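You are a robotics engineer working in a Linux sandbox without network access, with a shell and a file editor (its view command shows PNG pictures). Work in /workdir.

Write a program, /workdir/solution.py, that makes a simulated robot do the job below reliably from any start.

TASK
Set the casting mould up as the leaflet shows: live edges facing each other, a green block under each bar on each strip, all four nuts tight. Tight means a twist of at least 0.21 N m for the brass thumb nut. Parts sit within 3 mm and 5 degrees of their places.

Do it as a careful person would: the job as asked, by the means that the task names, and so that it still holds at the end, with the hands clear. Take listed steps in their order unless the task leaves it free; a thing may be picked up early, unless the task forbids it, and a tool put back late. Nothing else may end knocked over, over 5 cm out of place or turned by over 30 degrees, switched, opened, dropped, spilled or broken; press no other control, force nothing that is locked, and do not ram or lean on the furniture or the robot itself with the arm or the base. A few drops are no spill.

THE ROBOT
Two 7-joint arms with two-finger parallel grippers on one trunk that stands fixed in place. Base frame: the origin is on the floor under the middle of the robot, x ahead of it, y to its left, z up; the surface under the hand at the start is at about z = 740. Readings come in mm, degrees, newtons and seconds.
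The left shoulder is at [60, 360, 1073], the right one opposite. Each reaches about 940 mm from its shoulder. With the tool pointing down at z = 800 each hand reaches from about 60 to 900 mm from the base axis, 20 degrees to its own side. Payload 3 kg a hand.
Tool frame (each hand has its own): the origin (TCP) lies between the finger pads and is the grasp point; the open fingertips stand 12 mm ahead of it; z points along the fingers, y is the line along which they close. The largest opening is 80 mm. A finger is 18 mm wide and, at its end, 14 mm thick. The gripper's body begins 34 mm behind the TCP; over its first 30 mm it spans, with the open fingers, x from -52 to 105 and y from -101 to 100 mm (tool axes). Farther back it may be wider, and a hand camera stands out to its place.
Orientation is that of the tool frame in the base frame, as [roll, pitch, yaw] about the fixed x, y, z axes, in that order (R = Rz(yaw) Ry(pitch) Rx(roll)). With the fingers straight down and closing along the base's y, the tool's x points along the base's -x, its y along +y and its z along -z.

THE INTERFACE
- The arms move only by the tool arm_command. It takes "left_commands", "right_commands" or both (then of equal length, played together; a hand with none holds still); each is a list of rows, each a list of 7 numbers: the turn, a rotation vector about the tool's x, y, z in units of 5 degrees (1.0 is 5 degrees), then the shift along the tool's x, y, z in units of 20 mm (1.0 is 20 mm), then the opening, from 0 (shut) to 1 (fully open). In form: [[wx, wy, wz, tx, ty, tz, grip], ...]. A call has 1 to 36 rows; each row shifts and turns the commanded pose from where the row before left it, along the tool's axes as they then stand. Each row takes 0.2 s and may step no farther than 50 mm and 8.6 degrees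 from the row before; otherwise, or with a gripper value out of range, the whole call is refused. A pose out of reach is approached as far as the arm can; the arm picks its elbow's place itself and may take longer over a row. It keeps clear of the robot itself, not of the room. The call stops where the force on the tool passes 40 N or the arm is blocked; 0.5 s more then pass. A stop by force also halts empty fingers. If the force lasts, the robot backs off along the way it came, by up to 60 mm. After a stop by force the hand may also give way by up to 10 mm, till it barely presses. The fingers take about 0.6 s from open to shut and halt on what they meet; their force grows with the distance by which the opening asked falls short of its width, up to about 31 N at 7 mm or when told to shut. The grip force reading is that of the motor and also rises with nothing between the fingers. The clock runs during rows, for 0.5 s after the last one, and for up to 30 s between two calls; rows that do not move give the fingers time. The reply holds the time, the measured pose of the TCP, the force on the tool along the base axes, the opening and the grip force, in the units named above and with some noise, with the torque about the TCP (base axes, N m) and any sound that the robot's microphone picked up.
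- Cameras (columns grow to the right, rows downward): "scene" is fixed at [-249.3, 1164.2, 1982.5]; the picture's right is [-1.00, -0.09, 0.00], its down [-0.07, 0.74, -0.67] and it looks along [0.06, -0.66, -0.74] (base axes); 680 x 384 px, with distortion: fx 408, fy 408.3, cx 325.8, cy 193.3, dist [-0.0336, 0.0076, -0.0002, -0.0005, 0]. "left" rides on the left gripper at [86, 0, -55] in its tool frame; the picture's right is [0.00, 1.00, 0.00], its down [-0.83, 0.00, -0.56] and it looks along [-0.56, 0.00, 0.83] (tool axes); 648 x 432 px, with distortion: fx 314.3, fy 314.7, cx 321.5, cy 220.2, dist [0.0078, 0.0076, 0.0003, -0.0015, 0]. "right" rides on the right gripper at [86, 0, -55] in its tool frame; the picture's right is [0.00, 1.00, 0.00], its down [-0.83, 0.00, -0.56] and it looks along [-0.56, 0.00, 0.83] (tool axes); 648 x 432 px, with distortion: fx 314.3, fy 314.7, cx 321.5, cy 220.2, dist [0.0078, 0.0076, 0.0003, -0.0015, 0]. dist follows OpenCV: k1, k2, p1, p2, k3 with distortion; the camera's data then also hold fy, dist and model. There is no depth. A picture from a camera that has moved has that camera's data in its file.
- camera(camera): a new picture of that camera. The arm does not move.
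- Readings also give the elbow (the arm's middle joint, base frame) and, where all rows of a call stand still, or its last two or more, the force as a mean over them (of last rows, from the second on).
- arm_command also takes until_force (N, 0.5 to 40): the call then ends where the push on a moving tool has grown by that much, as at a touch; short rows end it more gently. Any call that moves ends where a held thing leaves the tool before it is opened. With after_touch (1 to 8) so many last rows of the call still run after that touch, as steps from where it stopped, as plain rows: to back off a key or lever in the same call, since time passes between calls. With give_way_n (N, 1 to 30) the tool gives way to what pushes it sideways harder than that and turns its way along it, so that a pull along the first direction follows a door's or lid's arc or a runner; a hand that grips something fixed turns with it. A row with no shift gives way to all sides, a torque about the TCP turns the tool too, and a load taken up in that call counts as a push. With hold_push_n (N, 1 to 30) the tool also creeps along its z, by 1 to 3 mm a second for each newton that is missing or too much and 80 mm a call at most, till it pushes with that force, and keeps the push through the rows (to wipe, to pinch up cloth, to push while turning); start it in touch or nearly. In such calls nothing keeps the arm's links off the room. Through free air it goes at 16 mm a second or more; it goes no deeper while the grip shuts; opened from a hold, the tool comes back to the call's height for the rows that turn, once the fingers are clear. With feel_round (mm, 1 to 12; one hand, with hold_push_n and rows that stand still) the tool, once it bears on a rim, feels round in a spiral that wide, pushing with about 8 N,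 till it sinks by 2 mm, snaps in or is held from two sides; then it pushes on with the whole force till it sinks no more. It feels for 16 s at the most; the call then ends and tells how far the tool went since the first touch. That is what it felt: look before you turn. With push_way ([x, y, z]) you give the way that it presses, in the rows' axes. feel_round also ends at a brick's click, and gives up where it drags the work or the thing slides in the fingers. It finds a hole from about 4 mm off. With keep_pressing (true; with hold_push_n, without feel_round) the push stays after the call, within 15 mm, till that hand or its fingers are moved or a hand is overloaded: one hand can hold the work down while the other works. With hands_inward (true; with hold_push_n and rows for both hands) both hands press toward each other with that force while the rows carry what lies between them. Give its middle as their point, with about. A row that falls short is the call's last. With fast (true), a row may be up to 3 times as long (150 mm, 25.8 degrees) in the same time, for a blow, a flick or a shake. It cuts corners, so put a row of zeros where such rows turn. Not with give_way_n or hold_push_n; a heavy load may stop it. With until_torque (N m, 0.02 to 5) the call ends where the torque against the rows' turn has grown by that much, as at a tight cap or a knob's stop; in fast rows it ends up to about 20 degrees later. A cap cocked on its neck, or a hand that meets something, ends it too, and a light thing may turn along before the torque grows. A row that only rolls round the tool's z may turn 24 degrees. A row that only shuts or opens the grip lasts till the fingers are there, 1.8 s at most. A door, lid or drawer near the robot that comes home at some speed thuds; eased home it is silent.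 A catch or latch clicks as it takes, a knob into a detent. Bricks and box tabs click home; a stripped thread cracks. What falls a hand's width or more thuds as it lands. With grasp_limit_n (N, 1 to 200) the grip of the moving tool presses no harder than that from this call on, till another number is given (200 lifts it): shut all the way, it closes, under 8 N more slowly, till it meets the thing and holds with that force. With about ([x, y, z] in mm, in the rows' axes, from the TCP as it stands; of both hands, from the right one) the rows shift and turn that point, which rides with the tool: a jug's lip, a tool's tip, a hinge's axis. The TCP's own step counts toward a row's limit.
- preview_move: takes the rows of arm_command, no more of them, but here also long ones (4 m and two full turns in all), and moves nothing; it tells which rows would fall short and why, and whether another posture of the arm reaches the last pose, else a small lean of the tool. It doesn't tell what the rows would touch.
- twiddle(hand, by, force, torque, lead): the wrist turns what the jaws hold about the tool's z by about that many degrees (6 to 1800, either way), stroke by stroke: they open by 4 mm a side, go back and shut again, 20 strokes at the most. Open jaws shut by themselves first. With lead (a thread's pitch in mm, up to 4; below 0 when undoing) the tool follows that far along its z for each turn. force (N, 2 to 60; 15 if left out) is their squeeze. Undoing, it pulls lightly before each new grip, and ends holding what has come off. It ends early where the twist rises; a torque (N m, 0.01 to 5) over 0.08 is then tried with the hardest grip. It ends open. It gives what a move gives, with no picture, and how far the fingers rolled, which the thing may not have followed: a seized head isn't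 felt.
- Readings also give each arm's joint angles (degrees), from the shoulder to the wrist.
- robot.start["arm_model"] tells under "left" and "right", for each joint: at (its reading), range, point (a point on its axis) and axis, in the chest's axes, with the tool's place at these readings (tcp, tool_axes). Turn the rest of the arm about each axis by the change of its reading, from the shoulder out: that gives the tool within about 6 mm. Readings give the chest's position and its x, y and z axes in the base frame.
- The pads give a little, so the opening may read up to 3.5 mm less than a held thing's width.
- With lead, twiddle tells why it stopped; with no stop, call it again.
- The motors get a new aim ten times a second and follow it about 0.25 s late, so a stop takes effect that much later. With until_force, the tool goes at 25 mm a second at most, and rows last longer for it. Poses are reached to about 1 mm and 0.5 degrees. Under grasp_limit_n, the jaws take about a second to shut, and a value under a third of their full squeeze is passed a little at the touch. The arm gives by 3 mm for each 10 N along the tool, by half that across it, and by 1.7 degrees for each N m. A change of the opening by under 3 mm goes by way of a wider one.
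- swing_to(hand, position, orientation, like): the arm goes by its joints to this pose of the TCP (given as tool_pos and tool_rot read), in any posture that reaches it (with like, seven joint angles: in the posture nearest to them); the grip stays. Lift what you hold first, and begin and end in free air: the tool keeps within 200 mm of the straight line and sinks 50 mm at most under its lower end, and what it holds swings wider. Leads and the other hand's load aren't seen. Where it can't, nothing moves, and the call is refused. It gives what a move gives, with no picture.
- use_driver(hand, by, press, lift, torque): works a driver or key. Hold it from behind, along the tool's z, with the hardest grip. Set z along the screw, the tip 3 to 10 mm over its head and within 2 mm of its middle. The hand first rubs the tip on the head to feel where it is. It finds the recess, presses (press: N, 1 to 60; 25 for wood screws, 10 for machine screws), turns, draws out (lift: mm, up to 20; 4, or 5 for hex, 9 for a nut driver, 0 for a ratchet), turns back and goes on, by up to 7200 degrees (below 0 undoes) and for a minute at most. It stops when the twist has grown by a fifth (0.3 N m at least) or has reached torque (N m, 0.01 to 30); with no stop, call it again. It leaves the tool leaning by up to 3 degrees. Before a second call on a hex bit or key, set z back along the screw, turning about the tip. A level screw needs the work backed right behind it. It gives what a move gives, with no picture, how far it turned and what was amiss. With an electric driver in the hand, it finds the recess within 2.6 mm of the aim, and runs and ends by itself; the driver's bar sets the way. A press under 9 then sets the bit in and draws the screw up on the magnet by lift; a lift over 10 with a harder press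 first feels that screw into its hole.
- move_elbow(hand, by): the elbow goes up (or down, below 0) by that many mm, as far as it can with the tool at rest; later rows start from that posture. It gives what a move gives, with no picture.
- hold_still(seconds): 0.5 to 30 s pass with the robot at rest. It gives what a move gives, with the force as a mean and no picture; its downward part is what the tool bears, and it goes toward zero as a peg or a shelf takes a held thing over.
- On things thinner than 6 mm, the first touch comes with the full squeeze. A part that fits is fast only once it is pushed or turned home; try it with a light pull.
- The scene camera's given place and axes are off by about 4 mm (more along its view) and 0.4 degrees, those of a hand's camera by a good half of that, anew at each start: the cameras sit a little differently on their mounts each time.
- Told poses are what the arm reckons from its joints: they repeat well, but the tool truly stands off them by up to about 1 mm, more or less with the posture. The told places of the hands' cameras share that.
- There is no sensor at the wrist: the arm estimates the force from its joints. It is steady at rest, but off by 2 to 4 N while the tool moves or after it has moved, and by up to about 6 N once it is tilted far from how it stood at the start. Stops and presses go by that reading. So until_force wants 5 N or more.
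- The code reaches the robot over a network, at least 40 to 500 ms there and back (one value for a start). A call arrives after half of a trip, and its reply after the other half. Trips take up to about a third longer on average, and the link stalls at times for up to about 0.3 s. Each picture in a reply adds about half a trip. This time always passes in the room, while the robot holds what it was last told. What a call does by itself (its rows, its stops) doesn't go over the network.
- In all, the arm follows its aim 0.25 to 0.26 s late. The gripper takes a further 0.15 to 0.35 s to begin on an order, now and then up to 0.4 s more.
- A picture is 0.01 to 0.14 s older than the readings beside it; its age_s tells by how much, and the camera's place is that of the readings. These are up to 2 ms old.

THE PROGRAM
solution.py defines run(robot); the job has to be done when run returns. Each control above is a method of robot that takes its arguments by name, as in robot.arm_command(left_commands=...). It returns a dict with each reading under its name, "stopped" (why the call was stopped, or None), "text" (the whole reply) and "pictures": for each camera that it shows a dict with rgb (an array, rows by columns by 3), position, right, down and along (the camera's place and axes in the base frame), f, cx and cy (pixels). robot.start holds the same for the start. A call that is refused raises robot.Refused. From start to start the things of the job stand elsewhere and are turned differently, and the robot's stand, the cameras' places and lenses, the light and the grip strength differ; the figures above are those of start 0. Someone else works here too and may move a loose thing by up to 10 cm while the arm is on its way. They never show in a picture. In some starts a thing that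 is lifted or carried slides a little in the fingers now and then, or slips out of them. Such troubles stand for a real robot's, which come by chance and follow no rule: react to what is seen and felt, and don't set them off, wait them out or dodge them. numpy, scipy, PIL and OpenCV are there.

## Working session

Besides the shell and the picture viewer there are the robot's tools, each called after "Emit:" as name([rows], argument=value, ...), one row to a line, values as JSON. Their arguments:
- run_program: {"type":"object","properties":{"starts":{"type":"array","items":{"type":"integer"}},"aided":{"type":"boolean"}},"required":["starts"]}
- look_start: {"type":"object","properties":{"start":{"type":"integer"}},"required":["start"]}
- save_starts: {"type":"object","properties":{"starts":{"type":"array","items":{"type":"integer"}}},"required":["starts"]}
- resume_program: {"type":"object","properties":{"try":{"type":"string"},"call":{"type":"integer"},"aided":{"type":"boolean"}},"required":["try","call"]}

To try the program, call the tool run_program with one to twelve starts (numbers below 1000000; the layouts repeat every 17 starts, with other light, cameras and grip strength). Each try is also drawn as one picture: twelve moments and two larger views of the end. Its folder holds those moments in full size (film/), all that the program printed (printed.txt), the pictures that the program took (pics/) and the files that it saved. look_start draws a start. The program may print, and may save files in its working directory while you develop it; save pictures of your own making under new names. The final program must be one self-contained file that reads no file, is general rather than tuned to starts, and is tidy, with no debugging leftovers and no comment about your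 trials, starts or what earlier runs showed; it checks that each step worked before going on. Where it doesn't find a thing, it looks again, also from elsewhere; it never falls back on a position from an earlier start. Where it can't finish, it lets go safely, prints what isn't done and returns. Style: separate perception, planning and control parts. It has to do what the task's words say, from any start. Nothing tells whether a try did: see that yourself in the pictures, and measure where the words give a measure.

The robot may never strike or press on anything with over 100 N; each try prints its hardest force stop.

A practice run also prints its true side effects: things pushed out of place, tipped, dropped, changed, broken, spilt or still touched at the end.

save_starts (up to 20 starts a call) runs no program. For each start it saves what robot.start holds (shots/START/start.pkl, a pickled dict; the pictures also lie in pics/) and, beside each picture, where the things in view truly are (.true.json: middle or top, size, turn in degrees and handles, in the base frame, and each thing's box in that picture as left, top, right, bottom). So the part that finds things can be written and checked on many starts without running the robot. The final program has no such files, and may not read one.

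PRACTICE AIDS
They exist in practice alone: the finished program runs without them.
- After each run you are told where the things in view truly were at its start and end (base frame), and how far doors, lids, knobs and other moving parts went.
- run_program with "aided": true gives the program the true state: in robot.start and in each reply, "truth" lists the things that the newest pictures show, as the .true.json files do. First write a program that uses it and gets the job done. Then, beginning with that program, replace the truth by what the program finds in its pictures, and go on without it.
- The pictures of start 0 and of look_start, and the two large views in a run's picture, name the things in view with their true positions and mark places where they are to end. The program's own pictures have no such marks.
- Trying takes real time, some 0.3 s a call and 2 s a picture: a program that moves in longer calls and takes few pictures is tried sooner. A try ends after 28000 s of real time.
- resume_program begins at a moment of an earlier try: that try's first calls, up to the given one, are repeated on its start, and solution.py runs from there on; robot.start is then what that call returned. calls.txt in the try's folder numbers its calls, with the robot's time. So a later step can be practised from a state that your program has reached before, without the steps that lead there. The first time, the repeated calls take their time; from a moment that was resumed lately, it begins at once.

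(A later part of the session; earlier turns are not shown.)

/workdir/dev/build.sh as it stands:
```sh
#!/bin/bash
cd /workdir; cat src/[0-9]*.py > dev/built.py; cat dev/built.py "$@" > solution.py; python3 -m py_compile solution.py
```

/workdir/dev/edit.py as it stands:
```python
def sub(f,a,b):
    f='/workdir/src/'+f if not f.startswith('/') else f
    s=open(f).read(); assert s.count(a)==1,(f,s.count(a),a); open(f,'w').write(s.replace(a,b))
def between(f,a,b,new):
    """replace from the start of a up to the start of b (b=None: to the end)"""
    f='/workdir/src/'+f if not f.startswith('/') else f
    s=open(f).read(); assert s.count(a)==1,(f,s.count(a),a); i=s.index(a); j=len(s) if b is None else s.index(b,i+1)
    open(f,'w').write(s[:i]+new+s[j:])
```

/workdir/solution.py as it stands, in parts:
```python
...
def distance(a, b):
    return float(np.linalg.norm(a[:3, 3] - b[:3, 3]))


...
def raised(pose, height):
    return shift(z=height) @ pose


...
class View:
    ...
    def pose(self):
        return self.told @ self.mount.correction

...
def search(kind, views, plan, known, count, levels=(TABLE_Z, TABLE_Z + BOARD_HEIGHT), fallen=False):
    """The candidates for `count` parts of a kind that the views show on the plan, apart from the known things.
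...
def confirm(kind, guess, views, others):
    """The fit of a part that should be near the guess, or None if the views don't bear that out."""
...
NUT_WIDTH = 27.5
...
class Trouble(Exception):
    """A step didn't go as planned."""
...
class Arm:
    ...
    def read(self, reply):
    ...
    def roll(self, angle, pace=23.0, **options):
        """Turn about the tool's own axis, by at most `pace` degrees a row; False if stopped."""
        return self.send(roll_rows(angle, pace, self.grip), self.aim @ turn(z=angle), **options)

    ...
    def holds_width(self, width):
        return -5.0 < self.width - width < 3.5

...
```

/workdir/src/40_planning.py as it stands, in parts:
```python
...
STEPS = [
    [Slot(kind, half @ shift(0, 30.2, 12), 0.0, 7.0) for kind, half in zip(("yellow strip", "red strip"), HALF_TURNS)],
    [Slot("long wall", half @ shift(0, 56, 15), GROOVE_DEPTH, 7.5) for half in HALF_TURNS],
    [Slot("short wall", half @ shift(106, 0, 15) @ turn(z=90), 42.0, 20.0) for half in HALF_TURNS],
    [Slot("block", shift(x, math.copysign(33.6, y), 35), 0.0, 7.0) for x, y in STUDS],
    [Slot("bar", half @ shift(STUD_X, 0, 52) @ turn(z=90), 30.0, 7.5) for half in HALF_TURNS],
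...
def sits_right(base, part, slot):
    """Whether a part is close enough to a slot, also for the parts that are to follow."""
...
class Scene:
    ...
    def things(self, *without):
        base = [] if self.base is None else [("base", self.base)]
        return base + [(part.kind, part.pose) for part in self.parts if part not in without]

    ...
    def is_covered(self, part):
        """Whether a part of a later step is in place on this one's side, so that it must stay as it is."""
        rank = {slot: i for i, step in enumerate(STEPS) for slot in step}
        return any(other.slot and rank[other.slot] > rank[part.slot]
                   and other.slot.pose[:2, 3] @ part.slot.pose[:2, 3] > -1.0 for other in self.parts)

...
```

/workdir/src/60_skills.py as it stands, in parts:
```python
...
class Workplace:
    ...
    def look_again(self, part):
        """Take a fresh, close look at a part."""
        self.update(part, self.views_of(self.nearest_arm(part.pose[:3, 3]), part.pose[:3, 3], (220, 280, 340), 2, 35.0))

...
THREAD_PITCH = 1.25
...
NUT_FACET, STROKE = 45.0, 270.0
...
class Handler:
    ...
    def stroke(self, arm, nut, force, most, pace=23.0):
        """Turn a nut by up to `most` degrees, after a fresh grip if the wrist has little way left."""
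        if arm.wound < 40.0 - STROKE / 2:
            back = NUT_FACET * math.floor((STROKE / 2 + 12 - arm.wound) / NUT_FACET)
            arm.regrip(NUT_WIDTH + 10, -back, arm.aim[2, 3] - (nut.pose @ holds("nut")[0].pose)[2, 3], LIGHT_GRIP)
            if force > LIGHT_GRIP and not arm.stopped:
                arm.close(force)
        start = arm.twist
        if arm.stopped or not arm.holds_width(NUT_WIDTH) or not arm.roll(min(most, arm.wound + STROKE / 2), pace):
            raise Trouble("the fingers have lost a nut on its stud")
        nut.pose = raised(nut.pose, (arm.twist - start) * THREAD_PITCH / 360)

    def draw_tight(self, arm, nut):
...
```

```bash
cd /workdir/dev; mkdir -p bak/v8 && cp ../src/*.py bak/v8/; python3 - <<'E'
from edit import *
between('60_skills.py','''        for part in [part for part in scene.parts if part.slot and part.kind != "nut"]:
''','''        scene.shaken = any(slot''','''        for part in scene.parts:
            if not part.slot or part.kind == "nut" or scene.is_covered(part):
                continue
            if fit := confirm(part.kind, part.pose, views, scene.things(part)):
                part.pose = fit.pose
            if not fit or not sits_right(scene.base, part, part.slot):
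                self.look_again(part)
            if not sits_right(scene.base, part, part.slot):
                print(f"a {part.kind} doesn't sit right")
                misfits.append(part.slot)
                part.slot = None
''')
between('40_planning.py','''    def is_covered(self, part):''','''    def was_refused''','''    def is_covered(self, part):
        """Whether a part of a later step is in place on this one's side, or a loose bar lies on it."""
        rank = {slot: i for i, step in enumerate(STEPS) for slot in step}
        return any(rank[other.slot] > rank[part.slot] and other.slot.pose[:2, 3] @ part.slot.pose[:2, 3] > -1.0
                   if other.slot else other.kind == "bar" and distance(other.pose, part.pose) < 45.0
                   for other in self.parts)

''')
E
cd /workdir; dev/build.sh; wc solution.py; python3 - <<'E'
import ast,re
s=open('/workdir/solution.py').read(); t=ast.parse(s)
names=set()
for n in ast.walk(t):
    if isinstance(n,(ast.FunctionDef,ast.ClassDef)): names.add(n.name)
for n in t.body:
    if isinstance(n,ast.Assign):
        for x in ast.walk(n.targets[0]):
            if isinstance(x,ast.Name): names.add(x.id)
    if isinstance(n,(ast.Import,ast.ImportFrom)):
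        for a in n.names: names.add(a.asname or a.name)
print([n for n in names if len(re.findall(r'\b'+n+r'\b',s))<2])
print(max(len(l) for l in s.split('\n')), [l for l in s.split('\n') if re.search(r'truth|open\(|pickle|start \d|trial',l)])
E
cd dev; cat mock.py | head -30; (timeout 200 python3 mock.py 0 2>&1 | tail -5) & (timeout 200 python3 mock.py 4 2>&1 | tail -5); wait
```

```text
  2510  14822 121096 solution.py
[]
131 ['    def is_open(goal):']
"""smoke test: runs solution.py on a kinematic stand-in with perfect perception. usage: mock.py LAYOUT"""
import sys,os,importlib.util,time
from tplan import scene_of
import numpy as np
from scipy.spatial.transform import Rotation as R
src=open('/workdir/solution.py').read(); os.makedirs('/tmp/mock',exist_ok=True); os.chdir('/tmp/mock')
cut=src.find('# ---- development logging'); cut=len(src) if cut<0 else cut
import types; M=types.ModuleType('sol'); sys.modules['sol']=M; G=M.__dict__
exec(compile(src[:cut],'solution.py','exec'),G)
S=scene_of(int(sys.argv[1]))
class Bot:
    class Refused(Exception): pass
    def __init__(s):
        s.P={'left':M.shift(602,310,1104)@M.DOWN,'right':M.shift(593,-175,1011)@M.DOWN}; s.w={h:80. for h in s.P}; s.tw={h:M.twist_and_lean(h,s.P[h])[0] for h in s.P}; s.t=0; s.n=0; s.start=s.rep()
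    def rep(s):
        o={'t':s.t,'text':'every row is in reach','stopped':None}
        for h,P in s.P.items():
            o.update({h+'_tool_pos':P[:3,3].tolist(),h+'_tool_rot':R.from_matrix(P[:3,:3]).as_euler('xyz',degrees=True).tolist(),h+'_force':[0,0,0],h+'_torque':[0,0,0],h+'_width':s.w[h],h+'_joint angles':[0]*6+[s.tw[h]*(1 if h=='left' else -1)-45]})
        return o
    def arm_command(s,left_commands=None,right_commands=None,**k):
        s.n+=1
        for h,rows in (('left',left_commands),('right',right_commands)):
            if not rows: continue
            assert 1<=len(rows)<=36
            for r in rows:
                r=np.array(r); a=np.linalg.norm(r[:3])*5
                assert np.linalg.norm(r[3:6])*20<=50 and (a<=8.6 or a<=24 and not r[:2].any() and not r[3:6].any()) and 0<=r[6]<=1,r
                s.P[h]=s.P[h]@M.shift(*r[3:6]*20)@M.turn(*r[:3]*5); s.tw[h]=M.twist_and_lean(h,s.P[h],s.tw[h])[0]; s.t+=.2
                s.w[h]=r[6]*80 if r[6] else 26.5+s.n%2*1.5
        s.t+=.7; return s.rep()
           ~~~~~~^^^
  File "/workdir/dev/data.py", line 13, in survey
    d=SURV[s]; mounts={'left':Mount(),'right':Mount()}
      ~~~~^^^
KeyError: 0
The mould is set up and all four nuts are tight.
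sim 823 real 15
```

```bash
cd /workdir; grep -n "while " solution.py; grep -n "def plan_onward" -A22 src/40_planning.py
```

```text
720:        while len(found) < count and best.max() > 0.1:
1834:        """Slide level to above the pose while pressing down, so that a part can drop into its seat."""
2239:        while gap > slack and arm.holds_width(arm.hold.width):
2255:        while self.scene.height_of(nut) > SNUG + 0.05:
2278:        while slips < 2:
2400:        while goal and goal.relay:
2478:        while number < len(STEPS) and in_vain < MOST_TRIES_IN_VAIN:
641:def plan_onward(scene, side, part, hold, slots):
642-    """The next goal on the way to a slot for a part that is in the hand."""
643-    goals = meeting_goals(scene, part, side, hold) if hold.roll else slot_goals(scene, part.kind, slots, hold)
644-    return best_goal(scene, scene.points(part), side, hold, goals, (RELEASE_PLAY,)) or plan_put_down(scene, side, part, hold)
645-
646-
647-def plan_put_down(scene, side, part, hold):
648-    """Where to leave a part that is in the hand: ready for its slot if that can be, else anywhere free."""
649-    points, spots = scene.points(part), free_spots(scene, part, hold.roll)
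650-
651-    def best_of(goals):
652-        return best_goal(scene, points, side, hold, goals, (RELEASE_PLAY,))
653-
654-    if part.kind not in ROUND:
655-        spots = [spot for spot in spots if best_of([Goal(spot)])][:12]
656-    slots = [slot for step in STEPS for slot in scene.open_slots(step)]
657-    return best_of(staging_goals(scene, part, slots, spots)) or best_of([Goal(spot) for spot in spots])
```

```bash
cd /workdir; grep -n "def meeting_goals" -A26 src/40_planning.py; sed -n 712,732p solution.py; grep -n "def relay_holds" -A25 src/40_planning.py
```

```text
561:def meeting_goals(scene, part, side, hold):
562-    """The handiest meetings that leave the other hand room, rather beside the mould than above it."""
563-    points, boxes = scene.points(part), hand_boxes(FULL_OPENING)
564-
565-    def is_open(goal):
566-        return all(clearance(points, boxes, tool) > 15 and not scene.was_refused(OTHER_SIDE[side], tool)
567-                   for tool in relay_approach(goal.pose @ goal.relay.pose))
568-
569-    return [replace(goal, cost=goal.cost + 0.04 * max(0.0, 200 - np.linalg.norm((goal.pose - scene.base)[:2, 3])))
570-            for goal in itertools.islice(filter(is_open, meetings(part.kind, side, hold)), 12)]
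571-
572-
573-def plan_direct(scene, part, slots, sides=SHOULDERS):
574-    """A transfer straight to a slot or, for a fallen part, into the other hand."""
575-    roll = lying_roll(part.kind, part.pose)
576-    if roll:
577-        return plan_transfer(scene, part, end_holds(part.kind, roll), functools.partial(meeting_goals, scene, part), sides)
578-    return plan_transfer(scene, part, holds(part.kind), lambda side, hold: slot_goals(scene, part.kind, slots, hold), sides)
579-
580-
581-def free_spots(scene, part, roll=0):
582-    """Poses in which a part can rest on its own on the mat or a flat board, the roomiest first."""
583-    bench, plan = scene.bench, scene.bench.plan
584-    length, width, height = np.abs(turn(x=roll)[:3, :3]) @ SHAPES[part.kind].size
585-    free = bench.room & ~plan.cover(scene.things(part), 0)
586-    remote = np.min([np.linalg.norm(plan.xy - shoulder[:2], axis=2) for shoulder in SHOULDERS.values()], axis=0) > 815
587-    if (target := haul_target(scene)) is not None:
            def means(along, across, *offsets):
                blurred = cv2.blur(turned, (round(along / self.cell) | 1, round(across / self.cell) | 1))
                return [np.roll(blurred, (-round(y / self.cell), -round(x / self.cell)), (0, 1)) for x, y in offsets]

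            strength = cv2.warpAffine(template(means, length, width), warp, (columns, rows), flags=cv2.WARP_INVERSE_MAP)
            angles[strength > best] = angle
            best = np.maximum(best, strength)
        found = []
        while len(found) < count and best.max() > 0.1:
            cell = np.unravel_index(best.argmax(), best.shape)
            found.append((float(best[cell]), *self.xy[cell], angles[cell]))
            local = (self.xy - self.xy[cell]) @ turn(z=angles[cell])[:2, :2]
            best[(np.abs(local) < (0.5 * length + 6, 0.5 * width + 9)).all(axis=2)] = 0
        return found


def patch_template(means, length, width):
    """A patch of a colour with none of that colour around it."""
    flanks = means(length, 9, (0, width / 2 + 10), (0, -width / 2 - 10))
    ends = means(9, width, (length / 2 + 10, 0), (-length / 2 - 10, 0))
    return means(length, width, (0, 0))[0] - 0.3 * sum(flanks) - 0.15 * sum(ends)
```

```bash
cd /workdir; grep -n "def meetings" -B2 -A28 src/40_planning.py; grep -n "class Hold" -A14 src/40_planning.py
```

```text
543-
544-@functools.cache
545:def meetings(kind, side, hold):
546-    """Poses in the air at which the other hand can take a fallen part over, a quarter turn nearer upright.
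547-    The two hands stand in a V, each on its own side and with its camera outward."""
548-    way, roll = math.copysign(1, hold.pose[0, 0]), hold.roll - int(math.copysign(90, hold.roll))
549-    relay = next(relay for relay in end_holds(kind, roll) if relay.pose[0, 0] * way < 0)
550-    options = []
551-    for x, y, yaw, share in itertools.product(range(400, 611, 70), range(-220, 221, 110), (-36, -20, 20, 36), (0.5, 0.41, 0.59)):
552-        pose = (shift(x, y, MEETING_HEIGHT) @ turn(z=yaw + math.copysign(90, way * SHOULDERS[side][1]))
553-                @ turn(x=-(hold.roll + share * (roll - hold.roll))))
554-        giver, taker = (max(posture_cost(arm, tool) for tool in relay_approach(pose @ grip.pose)[::2])
555-                        for arm, grip in ((side, hold), (OTHER_SIDE[side], relay)))
556-        if giver + taker < math.inf:
557-            options.append((giver + taker, Goal(pose, taker, relay=relay)))
558-    return [goal for _, goal in sorted(options, key=lambda option: option[0])]
559-
560-
561-def meeting_goals(scene, part, side, hold):
562-    """The handiest meetings that leave the other hand room, rather beside the mould than above it."""
563-    points, boxes = scene.points(part), hand_boxes(FULL_OPENING)
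564-
565-    def is_open(goal):
566-        return all(clearance(points, boxes, tool) > 15 and not scene.was_refused(OTHER_SIDE[side], tool)
567-                   for tool in relay_approach(goal.pose @ goal.relay.pose))
568-
569-    return [replace(goal, cost=goal.cost + 0.04 * max(0.0, 200 - np.linalg.norm((goal.pose - scene.base)[:2, 3])))
570-            for goal in itertools.islice(filter(is_open, meetings(part.kind, side, hold)), 12)]
571-
572-
573-def plan_direct(scene, part, slots, sides=SHOULDERS):
326:class Hold:
327-    """The tool's pose in the part's frame, and the part's width between the pads.
328-    `roll` tells from which side the fingers come, as `lying_roll` does."""
329-    pose: np.ndarray
330-    width: float
331-    cost: float = 0.0
332-    roll: int = 0
333-
334-    @property
335-    def pitch(self):
336-        return tilt(self.pose @ DOWN)
337-
338-
339-STUD_HOLD = Hold(shift(z=STUD_TOP - 18) @ DOWN, 8.0)
340-
```

```bash
cd /workdir/dev; python3 - <<'E'
from edit import *
sub('60_skills.py','''        start = arm.twist
        if arm.stopped or not arm.holds_width(NUT_WIDTH) or not arm.roll(min(most, arm.wound + STROKE / 2), pace):
            raise Trouble("the fingers have lost a nut on its stud")
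        nut.pose = raised(nut.pose, (arm.twist - start) * THREAD_PITCH / 360)
''','''        way = arm.wound + STROKE / 2
        if arm.stopped or way < 20.0 or not arm.holds_width(NUT_WIDTH) or not arm.roll(min(most, way), pace):
            raise Trouble("the fingers have lost a nut on its stud")
        nut.pose = raised(nut.pose, -min(most, way) * THREAD_PITCH / 360)
''')
E
cd /workdir; dev/build.sh; cd dev; (timeout 200 python3 mock.py 1 2>&1 | tail -3) & (timeout 200 python3 mock.py 8 2>&1 | tail -3); wait; cp ../src/*.py bak/v8/; cp ../solution.py bak/v8/solution_final.py; tail -12 ../solution.py
```

```text
The mould is set up and all four nuts are tight.
sim 745 real 11
The mould is set up and all four nuts are tight.
sim 760 real 18
        else:
            print("The mould is set up and all four nuts are tight.")


def run(robot):
    job = Job(robot)
    try:
        job.place.explore()
        job.assemble()
    except job.mishaps as trouble:
        print(trouble)
    job.finish()
```

Emit:
run_program(starts=[100,101,102,103,104,105,106,107,108,109,110,111])

```text
start 100: the program ran to its end; ended at 1180 s after 706 calls; force stops 0; side effects: none; picture: runs/034_start100/film.png
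truly, at the start (base frame, mm): mould base middle [582.0, -76.0, 787.0], turned -93.0 degrees; long mould wall middle [498.0, 391.0, 761.0], turned 3.0 degrees; short mould wall middle [415.0, 57.0, 761.0], turned -82.0 degrees; red live-edge strip middle [590.0, -278.0, 761.0], turned -180.0 degrees; hold-down bar middle [590.0, -417.0, 755.0], turned -180.0 degrees; long mould wall middle [550.0, 205.0, 770.0], turned 0.0 degrees; short mould wall middle [696.0, 326.0, 770.0], turned -17.0 degrees; yellow live-edge strip middle [590.0, -348.0, 761.0], turned -180.0 degrees; hold-down bar middle [590.0, -475.0, 755.0], turned -180.0 degrees; pressure block middle [369.0, -256.0, 751.0], turned -158.0 degrees; pressure block middle [454.0, -446.0, 760.0], turned -98.0 degrees; pressure block middle [438.0, -208.0, 751.0], turned 173.0 degrees; pressure block middle [366.0, -325.0, 751.0], turned -174.0 degrees; brass thumb nut middle [692.0, 101.0, 753.0], turned -7.0 degrees; brass thumb nut middle [509.0, 136.0, 757.0], turned 15.0 degrees; brass thumb nut middle [408.0, 174.0, 759.0], turned -12.0 degrees
truly, at the end (base frame, mm): mould base middle [580.0, -75.0, 787.0], turned -93.0 degrees; long mould wall middle [636.0, -79.0, 773.0], turned -93.0 degrees; short mould wall middle [575.0, -182.0, 773.0], turned 177.0 degrees; red live-edge strip middle [550.0, -73.0, 770.0], turned 87.0 degrees; hold-down bar middle [582.0, -20.0, 810.0], turned 177.0 degrees; long mould wall middle [524.0, -73.0, 773.0], turned 87.0 degrees; short mould wall middle [584.0, 30.0, 773.0], turned -3.0 degrees; yellow live-edge strip middle [610.0, -76.0, 770.0], turned -93.0 degrees; hold-down bar middle [578.0, -131.0, 810.0], turned 177.0 degrees; pressure block middle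 [543.0, -129.0, 793.0], turned 179.0 degrees; pressure block middle [615.0, -22.0, 793.0], turned -120.0 degrees; pressure block middle [611.0, -133.0, 793.0], turned 128.0 degrees; brass thumb nut middle [660.0, -25.0, 823.0], turned 155.0 degrees; brass thumb nut middle [500.0, -126.0, 823.0], turned -149.0 degrees; brass thumb nut middle [654.0, -134.0, 823.0], turned 17.0 degrees; brass thumb nut middle [506.0, -17.0, 823.0], turned -53.0 degrees
a long wall doesn't sit right
the right arm was stopped: stopped in row 10 (right hand): the held thing left the tool; the commanded pose is now the measured one
the right arm was stopped: stopped in row 2 (right hand): the held thing left the tool; the commanded pose is now the measured one
The mould is set up and all four nuts are tight.

start 101: the program ran to its end; ended at 1121 s after 685 calls; force stops 0; side effects: none; picture: runs/034_start101/film.png
truly, at the start (base frame, mm): mould base middle [594.0, 81.0, 787.0], turned -93.0 degrees; long mould wall middle [550.0, 295.0, 770.0], turned -180.0 degrees; short mould wall middle [510.0, 460.0, 770.0], turned -159.0 degrees; red live-edge strip middle [590.0, -128.0, 761.0], turned -180.0 degrees; hold-down bar middle [590.0, -267.0, 755.0], turned -180.0 degrees; long mould wall middle [550.0, 355.0, 770.0], turned 0.0 degrees; short mould wall middle [625.0, 415.0, 770.0], turned -180.0 degrees; yellow live-edge strip middle [590.0, -198.0, 761.0], turned -180.0 degrees; hold-down bar middle [590.0, -325.0, 755.0], turned -180.0 degrees; pressure block middle [372.0, 168.0, 751.0], turned 106.0 degrees; pressure block middle [382.0, -325.0, 751.0], turned -59.0 degrees; pressure block middle [408.0, -20.0, 751.0], turned -173.0 degrees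; pressure block middle [381.0, -157.0, 751.0], turned 145.0 degrees; brass thumb nut middle [364.0, 373.0, 747.0], turned -92.0 degrees; brass thumb nut middle [365.0, 440.0, 747.0], turned 89.0 degrees; brass thumb nut middle [681.0, 462.0, 756.0], turned 17.0 degrees
truly, at the end (base frame, mm): mould base middle [593.0, 81.0, 787.0], turned -93.0 degrees; long mould wall middle [537.0, 83.0, 773.0], turned 87.0 degrees; short mould wall middle [599.0, 187.0, 773.0], turned 177.0 degrees; red live-edge strip middle [563.0, 82.0, 770.0], turned 87.0 degrees; hold-down bar middle [596.0, 136.0, 810.0], turned -3.0 degrees; long mould wall middle [649.0, 77.0, 773.0], turned -93.0 degrees; short mould wall middle [587.0, -26.0, 773.0], turned 177.0 degrees; yellow live-edge strip middle [624.0, 80.0, 770.0], turned -93.0 degrees; hold-down bar middle [591.0, 26.0, 810.0], turned 177.0 degrees; pressure block middle [563.0, 137.0, 793.0], turned 173.0 degrees; pressure block middle [557.0, 27.0, 793.0], turned -59.0 degrees; pressure block middle [624.0, 23.0, 793.0], turned -84.0 degrees; brass thumb nut middle [668.0, 22.0, 823.0], turned -113.0 degrees; brass thumb nut middle [519.0, 139.0, 823.0], turned -28.0 degrees; brass thumb nut middle [514.0, 29.0, 823.0], turned -82.0 degrees; wall parts board middle [550.0, 385.0, 748.0], turned -90.0 degrees
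the left arm was stopped: stopped in row 1 (left hand): the held thing left the tool; the commanded pose is now the measured one
a block doesn't sit right
a block doesn't sit right
a block doesn't sit right
The mould is set up and all four nuts are tight.

start 102: the program ran to its end; ended at 1012 s after 597 calls; force stops 0; side effects: none; picture: runs/034_start102/film.png
truly, at the start (base frame, mm): mould base middle [631.0, 51.0, 787.0], turned -89.0 degrees; long mould wall middle [428.0, 251.0, 761.0], turned 101.0 degrees; short mould wall middle [571.0, 342.0, 770.0], turned -5.0 degrees; red live-edge strip middle [639.0, -169.0, 761.0], turned 180.0 degrees; hold-down bar middle [639.0, -307.0, 755.0], turned 180.0 degrees; long mould wall middle [600.0, 305.0, 770.0], turned 0.0 degrees; short mould wall middle [695.0, 464.0, 761.0], turned 3.0 degrees; yellow live-edge strip middle [639.0, -238.0, 761.0], turned 180.0 degrees; hold-down bar middle [639.0, -365.0, 755.0], turned 180.0 degrees; pressure block middle [487.0, -106.0, 751.0], turned 8.0 degrees; pressure block middle [485.0, -64.0, 751.0], turned 29.0 degrees; pressure block middle [500.0, -257.0, 760.0], turned 48.0 degrees; pressure block middle [417.0, -231.0, 751.0], turned 74.0 degrees; brass thumb nut middle [542.0, 524.0, 747.0], turned -42.0 degrees; brass thumb nut middle [522.0, 448.0, 756.0], turned -133.0 degrees; brass thumb nut middle [421.0, 510.0, 747.0], turned 124.0 degrees
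truly, at the end (base frame, mm): mould base middle [631.0, 50.0, 787.0], turned -90.0 degrees; long mould wall middle [575.0, 50.0, 773.0], turned 90.0 degrees; short mould wall middle [631.0, 156.0, 773.0], turned 0.0 degrees; red live-edge strip middle [601.0, 50.0, 770.0], turned 90.0 degrees; hold-down bar middle [631.0, -4.0, 810.0], turned -180.0 degrees; long mould wall middle [687.0, 50.0, 773.0], turned -90.0 degrees; short mould wall middle [631.0, -56.0, 773.0], turned 0.0 degrees; yellow live-edge strip middle [661.0, 51.0, 770.0], turned -90.0 degrees; hold-down bar middle [631.0, 106.0, 810.0], turned 180.0 degrees; pressure block middle [665.0, 105.0, 793.0], turned 97.0 degrees; pressure block middle [598.0, 106.0, 793.0], turned 119.0 degrees; pressure block middle [665.0, -4.0, 793.0], turned 3.0 degrees; pressure block middle [598.0, -4.0, 793.0], turned 74.0 degrees; brass thumb nut middle [554.0, -5.0, 823.0], turned 170.0 degrees; brass thumb nut middle [708.0, 105.0, 823.0], turned -119.0 degrees; brass thumb nut middle [554.0, 105.0, 823.0], turned 9.0 degrees
a block is not where it was
The mould is set up and all four nuts are tight.

start 103: the program ran to its end; ended at 1214 s after 588 calls; force stops 0; side effects: none; picture: runs/034_start103/film.png
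truly, at the start (base frame, mm): mould base middle [532.0, -27.0, 787.0], turned -90.0 degrees; long mould wall middle [500.0, 195.0, 770.0], turned -180.0 degrees; short mould wall middle [425.0, 315.0, 770.0], turned -180.0 degrees; red live-edge strip middle [493.0, -248.0, 761.0], turned 174.0 degrees; hold-down bar middle [525.0, -354.0, 755.0], turned -13.0 degrees; long mould wall middle [519.0, 377.0, 770.0], turned 93.0 degrees; short mould wall middle [316.0, 358.0, 761.0], turned -77.0 degrees; yellow live-edge strip middle [329.0, -355.0, 752.0], turned -90.0 degrees; hold-down bar middle [540.0, -425.0, 755.0], turned -180.0 degrees; pressure block middle [393.0, -360.0, 760.0], turned 153.0 degrees; pressure block middle [340.0, -108.0, 751.0], turned 161.0 degrees; pressure block middle [393.0, -147.0, 751.0], turned -178.0 degrees; pressure block middle [358.0, 6.0, 751.0], turned 153.0 degrees; brass thumb nut middle [321.0, 227.0, 747.0], turned 146.0 degrees; brass thumb nut middle [632.0, 442.0, 747.0], turned -95.0 degrees; brass thumb nut middle [706.0, 277.0, 747.0], turned -45.0 degrees
truly, at the end (base frame, mm): mould base middle [531.0, -27.0, 787.0], turned -90.0 degrees; long mould wall middle [587.0, -26.0, 773.0], turned -90.0 degrees; short mould wall middle [532.0, 80.0, 773.0], turned 180.0 degrees; red live-edge strip middle [501.0, -27.0, 770.0], turned 90.0 degrees; hold-down bar middle [531.0, 28.0, 810.0], turned 180.0 degrees; long mould wall middle [475.0, -26.0, 773.0], turned 90.0 degrees; short mould wall middle [530.0, -132.0, 773.0], turned 180.0 degrees; yellow live-edge strip middle [561.0, -27.0, 770.0], turned -90.0 degrees; hold-down bar middle [530.0, -81.0, 810.0], turned -180.0 degrees; pressure block middle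 [496.0, -82.0, 793.0], turned 108.0 degrees; pressure block middle [565.0, -81.0, 793.0], turned 71.0 degrees; brass thumb nut middle [608.0, -82.0, 823.0], turned 86.0 degrees; brass thumb nut middle [608.0, 28.0, 823.0], turned 173.0 degrees; brass thumb nut middle [454.0, 29.0, 823.0], turned -125.0 degrees; brass thumb nut middle [454.0, -81.0, 823.0], turned 131.0 degrees; timber parts board middle [500.0, -325.0, 744.0], turned -90.0 degrees
the fingers missed a nut
a nut is not where it was
The mould is set up and all four nuts are tight.

start 104: the program ran to its end; ended at 1030 s after 565 calls; force stops 0; side effects: none; picture: runs/034_start104/film.png
truly, at the start (base frame, mm): mould base middle [635.0, -6.0, 787.0], turned -92.0 degrees; long mould wall middle [600.0, 195.0, 770.0], turned -180.0 degrees; short mould wall middle [481.0, 423.0, 768.0], turned 107.0 degrees; red live-edge strip middle [617.0, -221.0, 761.0], turned -3.0 degrees; hold-down bar middle [639.0, -350.0, 755.0], turned -180.0 degrees; long mould wall middle [600.0, 255.0, 770.0], turned 0.0 degrees; short mould wall middle [604.0, 360.0, 770.0], turned 126.0 degrees; yellow live-edge strip middle [639.0, -282.0, 761.0], turned -180.0 degrees; hold-down bar middle [639.0, -408.0, 755.0], turned -180.0 degrees; pressure block middle [415.0, 109.0, 751.0], turned 114.0 degrees; pressure block middle [458.0, 13.0, 751.0], turned -125.0 degrees; pressure block middle [413.0, -445.0, 751.0], turned 125.0 degrees; pressure block middle [468.0, -294.0, 760.0], turned 91.0 degrees; brass thumb nut middle [543.0, 500.0, 747.0], turned 175.0 degrees; brass thumb nut middle [426.0, 177.0, 747.0], turned -69.0 degrees; brass thumb nut middle [426.0, 302.0, 747.0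], turned -93.0 degrees
truly, at the end (base frame, mm): mould base middle [634.0, -7.0, 787.0], turned -93.0 degrees; long mould wall middle [578.0, -4.0, 773.0], turned 88.0 degrees; short mould wall middle [630.0, -113.0, 773.0], turned 178.0 degrees; red live-edge strip middle [605.0, -6.0, 770.0], turned 88.0 degrees; hold-down bar middle [637.0, 48.0, 810.0], turned 178.0 degrees; long mould wall middle [690.0, -9.0, 773.0], turned -93.0 degrees; short mould wall middle [639.0, 100.0, 773.0], turned 177.0 degrees; yellow live-edge strip middle [664.0, -8.0, 770.0], turned -93.0 degrees; hold-down bar middle [632.0, -62.0, 810.0], turned 177.0 degrees; pressure block middle [603.0, 50.0, 793.0], turned -179.0 degrees; pressure block middle [672.0, 47.0, 793.0], turned -12.0 degrees; pressure block middle [599.0, -59.0, 793.0], turned 102.0 degrees; pressure block middle [667.0, -62.0, 793.0], turned 46.0 degrees; brass thumb nut middle [714.0, 45.0, 823.0], turned 168.0 degrees; brass thumb nut middle [709.0, -65.0, 823.0], turned 138.0 degrees; brass thumb nut middle [555.0, -58.0, 823.0], turned 126.0 degrees
The mould is set up and all four nuts are tight.

start 105: the program ran to its end; ended at 1141 s after 578 calls; force stops 0; side effects: none; picture: runs/034_start105/film.png
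truly, at the start (base frame, mm): mould base middle [528.0, 27.0, 787.0], turned -89.0 degrees; long mould wall middle [500.0, 245.0, 770.0], turned -180.0 degrees; short mould wall middle [356.0, 107.0, 761.0], turned 165.0 degrees; red live-edge strip middle [540.0, -178.0, 761.0], turned -180.0 degrees; hold-down bar middle [540.0, -317.0, 755.0], turned -180.0 degrees; long mould wall middle [500.0, 305.0, 770.0], turned 0.0 degrees; short mould wall middle [317.0, 381.0, 761.0], turned -87.0 degrees; yellow live-edge strip middle [532.0, -264.0, 761.0], turned -3.0 degrees; hold-down bar middle [540.0, -375.0, 755.0], turned -180.0 degrees; pressure block middle [341.0, 35.0, 751.0], turned -86.0 degrees; pressure block middle [396.0, -118.0, 751.0], turned -89.0 degrees; pressure block middle [355.0, -242.0, 760.0], turned -160.0 degrees; pressure block middle [334.0, -14.0, 751.0], turned -82.0 degrees; brass thumb nut middle [381.0, 463.0, 752.0], turned -119.0 degrees; brass thumb nut middle [709.0, 434.0, 747.0], turned -128.0 degrees; brass thumb nut middle [587.0, 411.0, 756.0], turned -143.0 degrees
truly, at the end (base frame, mm): mould base middle [527.0, 28.0, 787.0], turned -89.0 degrees; long mould wall middle [471.0, 27.0, 773.0], turned 91.0 degrees; short mould wall middle [525.0, 133.0, 773.0], turned -179.0 degrees; red live-edge strip middle [497.0, 26.0, 770.0], turned 91.0 degrees; hold-down bar middle [528.0, -27.0, 810.0], turned -178.0 degrees; long mould wall middle [583.0, 29.0, 773.0], turned -89.0 degrees; short mould wall middle [529.0, -78.0, 773.0], turned -179.0 degrees; yellow live-edge strip middle [557.0, 28.0, 770.0], turned -89.0 degrees; hold-down bar middle [526.0, 83.0, 810.0], turned 1.0 degrees; pressure block middle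 [492.0, 81.0, 793.0], turned 4.0 degrees; pressure block middle [494.0, -28.0, 793.0], turned -179.0 degrees; pressure block middle [562.0, -26.0, 793.0], turned 133.0 degrees; pressure block middle [559.0, 83.0, 793.0], turned 8.0 degrees; brass thumb nut middle [605.0, -25.0, 823.0], turned 93.0 degrees; brass thumb nut middle [451.0, -29.0, 823.0], turned 59.0 degrees; brass thumb nut middle [603.0, 84.0, 823.0], turned -131.0 degrees
a red strip is not where it was
The mould is set up and all four nuts are tight.

start 106: the program ran to its end; ended at 1525 s after 726 calls; force stops 0; side effects: none; picture: runs/034_start106/film.png
truly, at the start (base frame, mm): mould base middle [826.0, 1.0, 787.0], turned -90.0 degrees; long mould wall middle [893.0, 215.0, 770.0], turned 179.0 degrees; short mould wall middle [725.0, 315.0, 770.0], turned -180.0 degrees; red live-edge strip middle [664.0, -58.0, 752.0], turned -76.0 degrees; hold-down bar middle [840.0, -366.0, 755.0], turned -180.0 degrees; long mould wall middle [800.0, 255.0, 770.0], turned 0.0 degrees; short mould wall middle [702.0, 434.0, 761.0], turned 8.0 degrees; yellow live-edge strip middle [840.0, -298.0, 761.0], turned -180.0 degrees; hold-down bar middle [840.0, -424.0, 755.0], turned -180.0 degrees; pressure block middle [674.0, -187.0, 755.0], turned 127.0 degrees; pressure block middle [824.0, -235.0, 760.0], turned 117.0 degrees; pressure block middle [753.0, -234.0, 760.0], turned -85.0 degrees; pressure block middle [618.0, -449.0, 751.0], turned 21.0 degrees; brass thumb nut middle [666.0, 137.0, 747.0], turned -131.0 degrees; brass thumb nut middle [723.0, 368.0, 756.0], turned -87.0 degrees; brass thumb nut middle [843.0, 292.0, 756.0], turned 74.0 degrees
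truly, at the end (base frame, mm): mould base middle [701.0, 0.0, 787.0], turned -89.0 degrees; long mould wall middle [645.0, -1.0, 773.0], turned 91.0 degrees; short mould wall middle [704.0, -105.0, 773.0], turned -179.0 degrees; red live-edge strip middle [673.0, -1.0, 770.0], turned 90.0 degrees; hold-down bar middle [702.0, -54.0, 810.0], turned -179.0 degrees; long mould wall middle [757.0, 2.0, 773.0], turned -89.0 degrees; short mould wall middle [698.0, 107.0, 773.0], turned 1.0 degrees; yellow live-edge strip middle [731.0, 1.0, 770.0], turned -88.0 degrees; hold-down bar middle [699.0, 56.0, 810.0], turned -179.0 degrees; pressure block middle [732.0, 57.0, 793.0], turned -14.0 degrees; pressure block middle [736.0, -53.0, 793.0], turned 71.0 degrees; pressure block middle [666.0, 54.0, 793.0], turned -131.0 degrees; pressure block middle [669.0, -54.0, 793.0], turned -1.0 degrees; brass thumb nut middle [780.0, -53.0, 823.0], turned 137.0 degrees; brass thumb nut middle [626.0, -57.0, 823.0], turned 171.0 degrees; brass thumb nut middle [777.0, 57.0, 823.0], turned 75.0 degrees
the base doesn't show where it was
The mould is set up and all four nuts are tight.

start 107: the program ran to its end; ended at 1125 s after 638 calls; force stops 0; side effects: none; picture: runs/034_start107/film.png
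truly, at the start (base frame, mm): mould base middle [573.0, 130.0, 787.0], turned 107.0 degrees; long mould wall middle [550.0, 345.0, 770.0], turned -180.0 degrees; short mould wall middle [736.0, 502.0, 766.0], turned 10.0 degrees; red live-edge strip middle [590.0, -78.0, 761.0], turned -180.0 degrees; hold-down bar middle [590.0, -217.0, 755.0], turned -180.0 degrees; long mould wall middle [550.0, 405.0, 770.0], turned 0.0 degrees; short mould wall middle [611.0, 624.0, 761.0], turned -162.0 degrees; yellow live-edge strip middle [590.0, -148.0, 761.0], turned -180.0 degrees; hold-down bar middle [590.0, -275.0, 755.0], turned -180.0 degrees; pressure block middle [346.0, -251.0, 751.0], turned -55.0 degrees; pressure block middle [432.0, -108.0, 760.0], turned -99.0 degrees; pressure block middle [433.0, -186.0, 760.0], turned -142.0 degrees; pressure block middle [362.0, -154.0, 751.0], turned -169.0 degrees; brass thumb nut middle [480.0, 590.0, 747.0], turned -72.0 degrees; brass thumb nut middle [389.0, 471.0, 749.0], turned 135.0 degrees; brass thumb nut middle [564.0, 471.0, 756.0], turned 135.0 degrees
truly, at the end (base frame, mm): mould base middle [572.0, 130.0, 787.0], turned 107.0 degrees; long mould wall middle [519.0, 113.0, 773.0], turned 107.0 degrees; short mould wall middle [542.0, 232.0, 773.0], turned 17.0 degrees; red live-edge strip middle [544.0, 121.0, 770.0], turned 107.0 degrees; hold-down bar middle [556.0, 182.0, 810.0], turned -163.0 degrees; long mould wall middle [626.0, 147.0, 773.0], turned -73.0 degrees; short mould wall middle [603.0, 29.0, 773.0], turned 17.0 degrees; yellow live-edge strip middle [601.0, 139.0, 770.0], turned -73.0 degrees; hold-down bar middle [588.0, 77.0, 810.0], turned -163.0 degrees; pressure block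 middle [588.0, 193.0, 793.0], turned 79.0 degrees; pressure block middle [525.0, 173.0, 793.0], turned 13.0 degrees; pressure block middle [557.0, 67.0, 793.0], turned 172.0 degrees; pressure block middle [620.0, 87.0, 793.0], turned 122.0 degrees; brass thumb nut middle [483.0, 160.0, 823.0], turned 121.0 degrees; brass thumb nut middle [662.0, 100.0, 823.0], turned -24.0 degrees; brass thumb nut middle [515.0, 55.0, 823.0], turned 143.0 degrees
the left arm was stopped: stopped in row 1 (left hand): the held thing left the tool; the commanded pose is now the measured one
there is no way to take a nut
The mould is set up and all four nuts are tight.

start 108: the program ran to its end; ended at 1135 s after 617 calls; force stops 0; side effects: none; picture: runs/034_start108/film.png
truly, at the start (base frame, mm): mould base middle [436.0, 73.0, 787.0], turned 158.0 degrees; long mould wall middle [450.0, 295.0, 770.0], turned 180.0 degrees; short mould wall middle [536.0, 532.0, 767.0], turned -86.0 degrees; red live-edge strip middle [477.0, -137.0, 761.0], turned -5.0 degrees; hold-down bar middle [490.0, -267.0, 755.0], turned -180.0 degrees; long mould wall middle [450.0, 355.0, 770.0], turned 0.0 degrees; short mould wall middle [331.0, 582.0, 761.0], turned 122.0 degrees; yellow live-edge strip middle [514.0, -219.0, 761.0], turned -2.0 degrees; hold-down bar middle [506.0, -312.0, 755.0], turned -5.0 degrees; brass thumb nut middle [624.0, 459.0, 747.0], turned 124.0 degrees; brass thumb nut middle [269.0, 388.0, 747.0], turned 117.0 degrees; brass thumb nut middle [273.0, 439.0, 747.0], turned -159.0 degrees; wall parts board middle [450.0, 385.0, 748.0], turned -90.0 degrees; pink polishing cloth middle [697.0, -252.0, 765.0], its own corners [[726.0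, -351.0, 747.0], [639.0, -310.0, 747.0], [641.0, -159.0, 751.0], [721.0, -192.0, 745.0]], 30% lying open; laundry basket middle [740.0, -255.0, 790.0], turned -90.0 degrees; blue polishing cloth middle [786.0, -255.0, 764.0], its own corners [[802.0, -201.0, 745.0], [734.0, -166.0, 745.0], [743.0, -325.0, 745.0], [841.0, -351.0, 747.0]], 31% lying open
truly, at the end (base frame, mm): mould base middle [436.0, 74.0, 787.0], turned 159.0 degrees; long mould wall middle [416.0, 22.0, 773.0], turned 159.0 degrees; short mould wall middle [535.0, 35.0, 773.0], turned -111.0 degrees; red live-edge strip middle [425.0, 45.0, 770.0], turned 159.0 degrees; hold-down bar middle [487.0, 53.0, 810.0], turned -111.0 degrees; long mould wall middle [457.0, 126.0, 773.0], turned -21.0 degrees; short mould wall middle [337.0, 113.0, 773.0], turned 69.0 degrees; yellow live-edge strip middle [447.0, 103.0, 770.0], turned -21.0 degrees; hold-down bar middle [385.0, 94.0, 810.0], turned 69.0 degrees; pressure block middle [373.0, 62.0, 793.0], turned -36.0 degrees; pressure block middle [475.0, 22.0, 793.0], turned 162.0 degrees; pressure block middle [500.0, 85.0, 793.0], turned -173.0 degrees; pressure block middle [398.0, 125.0, 793.0], turned -72.0 degrees; brass thumb nut middle [413.0, 165.0, 823.0], turned 7.0 degrees; brass thumb nut middle [459.0, -18.0, 823.0], turned 98.0 degrees; brass thumb nut middle [357.0, 22.0, 823.0], turned -4.0 degrees
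The mould is set up and all four nuts are tight.

start 109: the program ran to its end; ended at 1137 s after 698 calls; force stops 0; side effects: none; picture: runs/034_start109/film.png
truly, at the start (base frame, mm): mould base middle [530.0, 80.0, 787.0], turned 167.0 degrees; long mould wall middle [550.0, 295.0, 770.0], turned -180.0 degrees; short mould wall middle [526.0, 424.0, 770.0], turned -52.0 degrees; red live-edge strip middle [478.0, -108.0, 761.0], turned 10.0 degrees; hold-down bar middle [590.0, -267.0, 755.0], turned -180.0 degrees; long mould wall middle [550.0, 355.0, 770.0], turned 0.0 degrees; short mould wall middle [775.0, 469.0, 761.0], turned -29.0 degrees; yellow live-edge strip middle [590.0, -198.0, 761.0], turned -180.0 degrees; hold-down bar middle [590.0, -325.0, 755.0], turned -180.0 degrees; pressure block middle [621.0, -76.0, 751.0], turned 115.0 degrees; pressure block middle [447.0, -244.0, 760.0], turned 102.0 degrees; pressure block middle [635.0, -126.0, 760.0], turned 126.0 degrees; brass thumb nut middle [467.0, 503.0, 756.0], turned -17.0 degrees; brass thumb nut middle [428.0, 592.0, 747.0], turned -78.0 degrees; brass thumb nut middle [587.0, 529.0, 747.0], turned 47.0 degrees; brass thumb nut middle [620.0, 238.0, 747.0], turned 25.0 degrees
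truly, at the end (base frame, mm): mould base middle [529.0, 80.0, 787.0], turned 167.0 degrees; long mould wall middle [517.0, 26.0, 773.0], turned 167.0 degrees; short mould wall middle [426.0, 104.0, 773.0], turned -103.0 degrees; red live-edge strip middle [521.0, 51.0, 770.0], turned 167.0 degrees; hold-down bar middle [583.0, 68.0, 810.0], turned -103.0 degrees; long mould wall middle [542.0, 135.0, 773.0], turned -13.0 degrees; short mould wall middle [633.0, 56.0, 773.0], turned -103.0 degrees; yellow live-edge strip middle [535.0, 109.0, 770.0], turned -13.0 degrees; hold-down bar middle [476.0, 93.0, 810.0], turned -103.0 degrees; pressure block middle [469.0, 60.0, 793.0], turned 45.0 degrees; pressure block middle [484.0, 125.0, 793.0], turned 81.0 degrees; brass thumb nut middle [493.0, 168.0, 823.0], turned -140.0 degrees; brass thumb nut middle [566.0, -7.0, 823.0], turned 83.0 degrees; brass thumb nut middle [600.0, 143.0, 823.0], turned -10.0 degrees; brass thumb nut middle [458.0, 18.0, 823.0], turned 55.0 degrees; wall parts board middle [550.0, 385.0, 748.0], turned -90.0 degrees
the right arm was stopped: stopped in row 3 (right hand): the held thing left the tool; the commanded pose is now the measured one
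a bar doesn't sit right
a bar won't go into its place
The mould is set up and all four nuts are tight.

start 110: the program ran to its end; ended at 1157 s after 649 calls; force stops 0; side effects: none; picture: runs/034_start110/film.png
truly, at the start (base frame, mm): mould base middle [519.0, 34.0, 787.0], turned 95.0 degrees; long mould wall middle [550.0, 245.0, 770.0], turned -180.0 degrees; short mould wall middle [596.0, 450.0, 770.0], turned 52.0 degrees; red live-edge strip middle [590.0, -178.0, 761.0], turned -180.0 degrees; hold-down bar middle [590.0, -317.0, 755.0], turned -180.0 degrees; long mould wall middle [550.0, 305.0, 770.0], turned 0.0 degrees; short mould wall middle [625.0, 365.0, 770.0], turned -180.0 degrees; yellow live-edge strip middle [590.0, -248.0, 761.0], turned -180.0 degrees; hold-down bar middle [534.0, -364.0, 755.0], turned -5.0 degrees; pressure block middle [377.0, -71.0, 751.0], turned -14.0 degrees; pressure block middle [381.0, -215.0, 752.0], turned 88.0 degrees; pressure block middle [384.0, -354.0, 751.0], turned -33.0 degrees; brass thumb nut middle [476.0, 490.0, 747.0], turned 91.0 degrees; brass thumb nut middle [482.0, 432.0, 756.0], turned -156.0 degrees; brass thumb nut middle [377.0, 397.0, 747.0], turned -82.0 degrees; brass thumb nut middle [723.0, 416.0, 747.0], turned 46.0 degrees
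truly, at the end (base frame, mm): mould base middle [518.0, 34.0, 787.0], turned 94.0 degrees; long mould wall middle [462.0, 30.0, 773.0], turned 94.0 degrees; short mould wall middle [526.0, -72.0, 773.0], turned -176.0 degrees; red live-edge strip middle [488.0, 33.0, 770.0], turned 94.0 degrees; hold-down bar middle [514.0, 89.0, 810.0], turned 4.0 degrees; long mould wall middle [574.0, 37.0, 773.0], turned -86.0 degrees; short mould wall middle [511.0, 140.0, 773.0], turned -176.0 degrees; yellow live-edge strip middle [548.0, 36.0, 770.0], turned -86.0 degrees; hold-down bar middle [522.0, -21.0, 810.0], turned 4.0 degrees; pressure block middle [555.0, -18.0, 793.0], turned -60.0 degrees; pressure block middle [481.0, 86.0, 793.0], turned -63.0 degrees; pressure block middle [549.0, 91.0, 793.0], turned 132.0 degrees; pressure block middle [489.0, -23.0, 793.0], turned -34.0 degrees; brass thumb nut middle [445.0, -26.0, 823.0], turned 24.0 degrees; brass thumb nut middle [591.0, 94.0, 823.0], turned 48.0 degrees; brass thumb nut middle [437.0, 84.0, 823.0], turned -96.0 degrees
the right arm was stopped: stopped in row 10 (right hand): the held thing left the tool; the commanded pose is now the measured one
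a yellow strip doesn't sit right
The mould is set up and all four nuts are tight.

start 111: the program ran to its end; ended at 1032 s after 573 calls; force stops 0; side effects: none; picture: runs/034_start111/film.png
truly, at the start (base frame, mm): mould base middle [553.0, 175.0, 787.0], turned -92.0 degrees; long mould wall middle [550.0, 395.0, 770.0], turned -180.0 degrees; short mould wall middle [618.0, 663.0, 761.0], turned -107.0 degrees; red live-edge strip middle [590.0, -28.0, 761.0], turned -180.0 degrees; hold-down bar middle [590.0, -167.0, 755.0], turned -180.0 degrees; long mould wall middle [550.0, 455.0, 770.0], turned 0.0 degrees; short mould wall middle [692.0, 495.0, 770.0], turned 4.0 degrees; yellow live-edge strip middle [590.0, -98.0, 761.0], turned -180.0 degrees; hold-down bar middle [590.0, -225.0, 755.0], turned -180.0 degrees; pressure block middle [410.0, -120.0, 760.0], turned 129.0 degrees; pressure block middle [405.0, 76.0, 751.0], turned -103.0 degrees; pressure block middle [381.0, -184.0, 751.0], turned 140.0 degrees; pressure block middle [355.0, 52.0, 751.0], turned 94.0 degrees; brass thumb nut middle [519.0, 677.0, 747.0], turned -141.0 degrees; brass thumb nut middle [394.0, 357.0, 749.0], turned 1.0 degrees; brass thumb nut middle [652.0, 554.0, 756.0], turned 158.0 degrees
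truly, at the end (base frame, mm): mould base middle [553.0, 175.0, 787.0], turned -91.0 degrees; long mould wall middle [497.0, 176.0, 773.0], turned 89.0 degrees; short mould wall middle [550.0, 68.0, 773.0], turned 179.0 degrees; red live-edge strip middle [523.0, 175.0, 770.0], turned 88.0 degrees; hold-down bar middle [553.0, 229.0, 810.0], turned 178.0 degrees; long mould wall middle [609.0, 173.0, 773.0], turned -92.0 degrees; short mould wall middle [556.0, 280.0, 773.0], turned -2.0 degrees; yellow live-edge strip middle [583.0, 174.0, 770.0], turned -92.0 degrees; hold-down bar middle [550.0, 121.0, 810.0], turned -2.0 degrees; pressure block middle [585.0, 120.0, 793.0], turned -141.0 degrees; pressure block middle [587.0, 229.0, 793.0], turned -80.0 degrees; pressure block middle [518.0, 121.0, 793.0], turned -40.0 degrees; pressure block middle [520.0, 231.0, 793.0], turned -131.0 degrees; brass thumb nut middle [477.0, 232.0, 823.0], turned 64.0 degrees; brass thumb nut middle [628.0, 118.0, 823.0], turned 41.0 degrees; brass thumb nut middle [631.0, 228.0, 823.0], turned 140.0 degrees
a block is not where it was
The mould is set up and all four nuts are tight.
```

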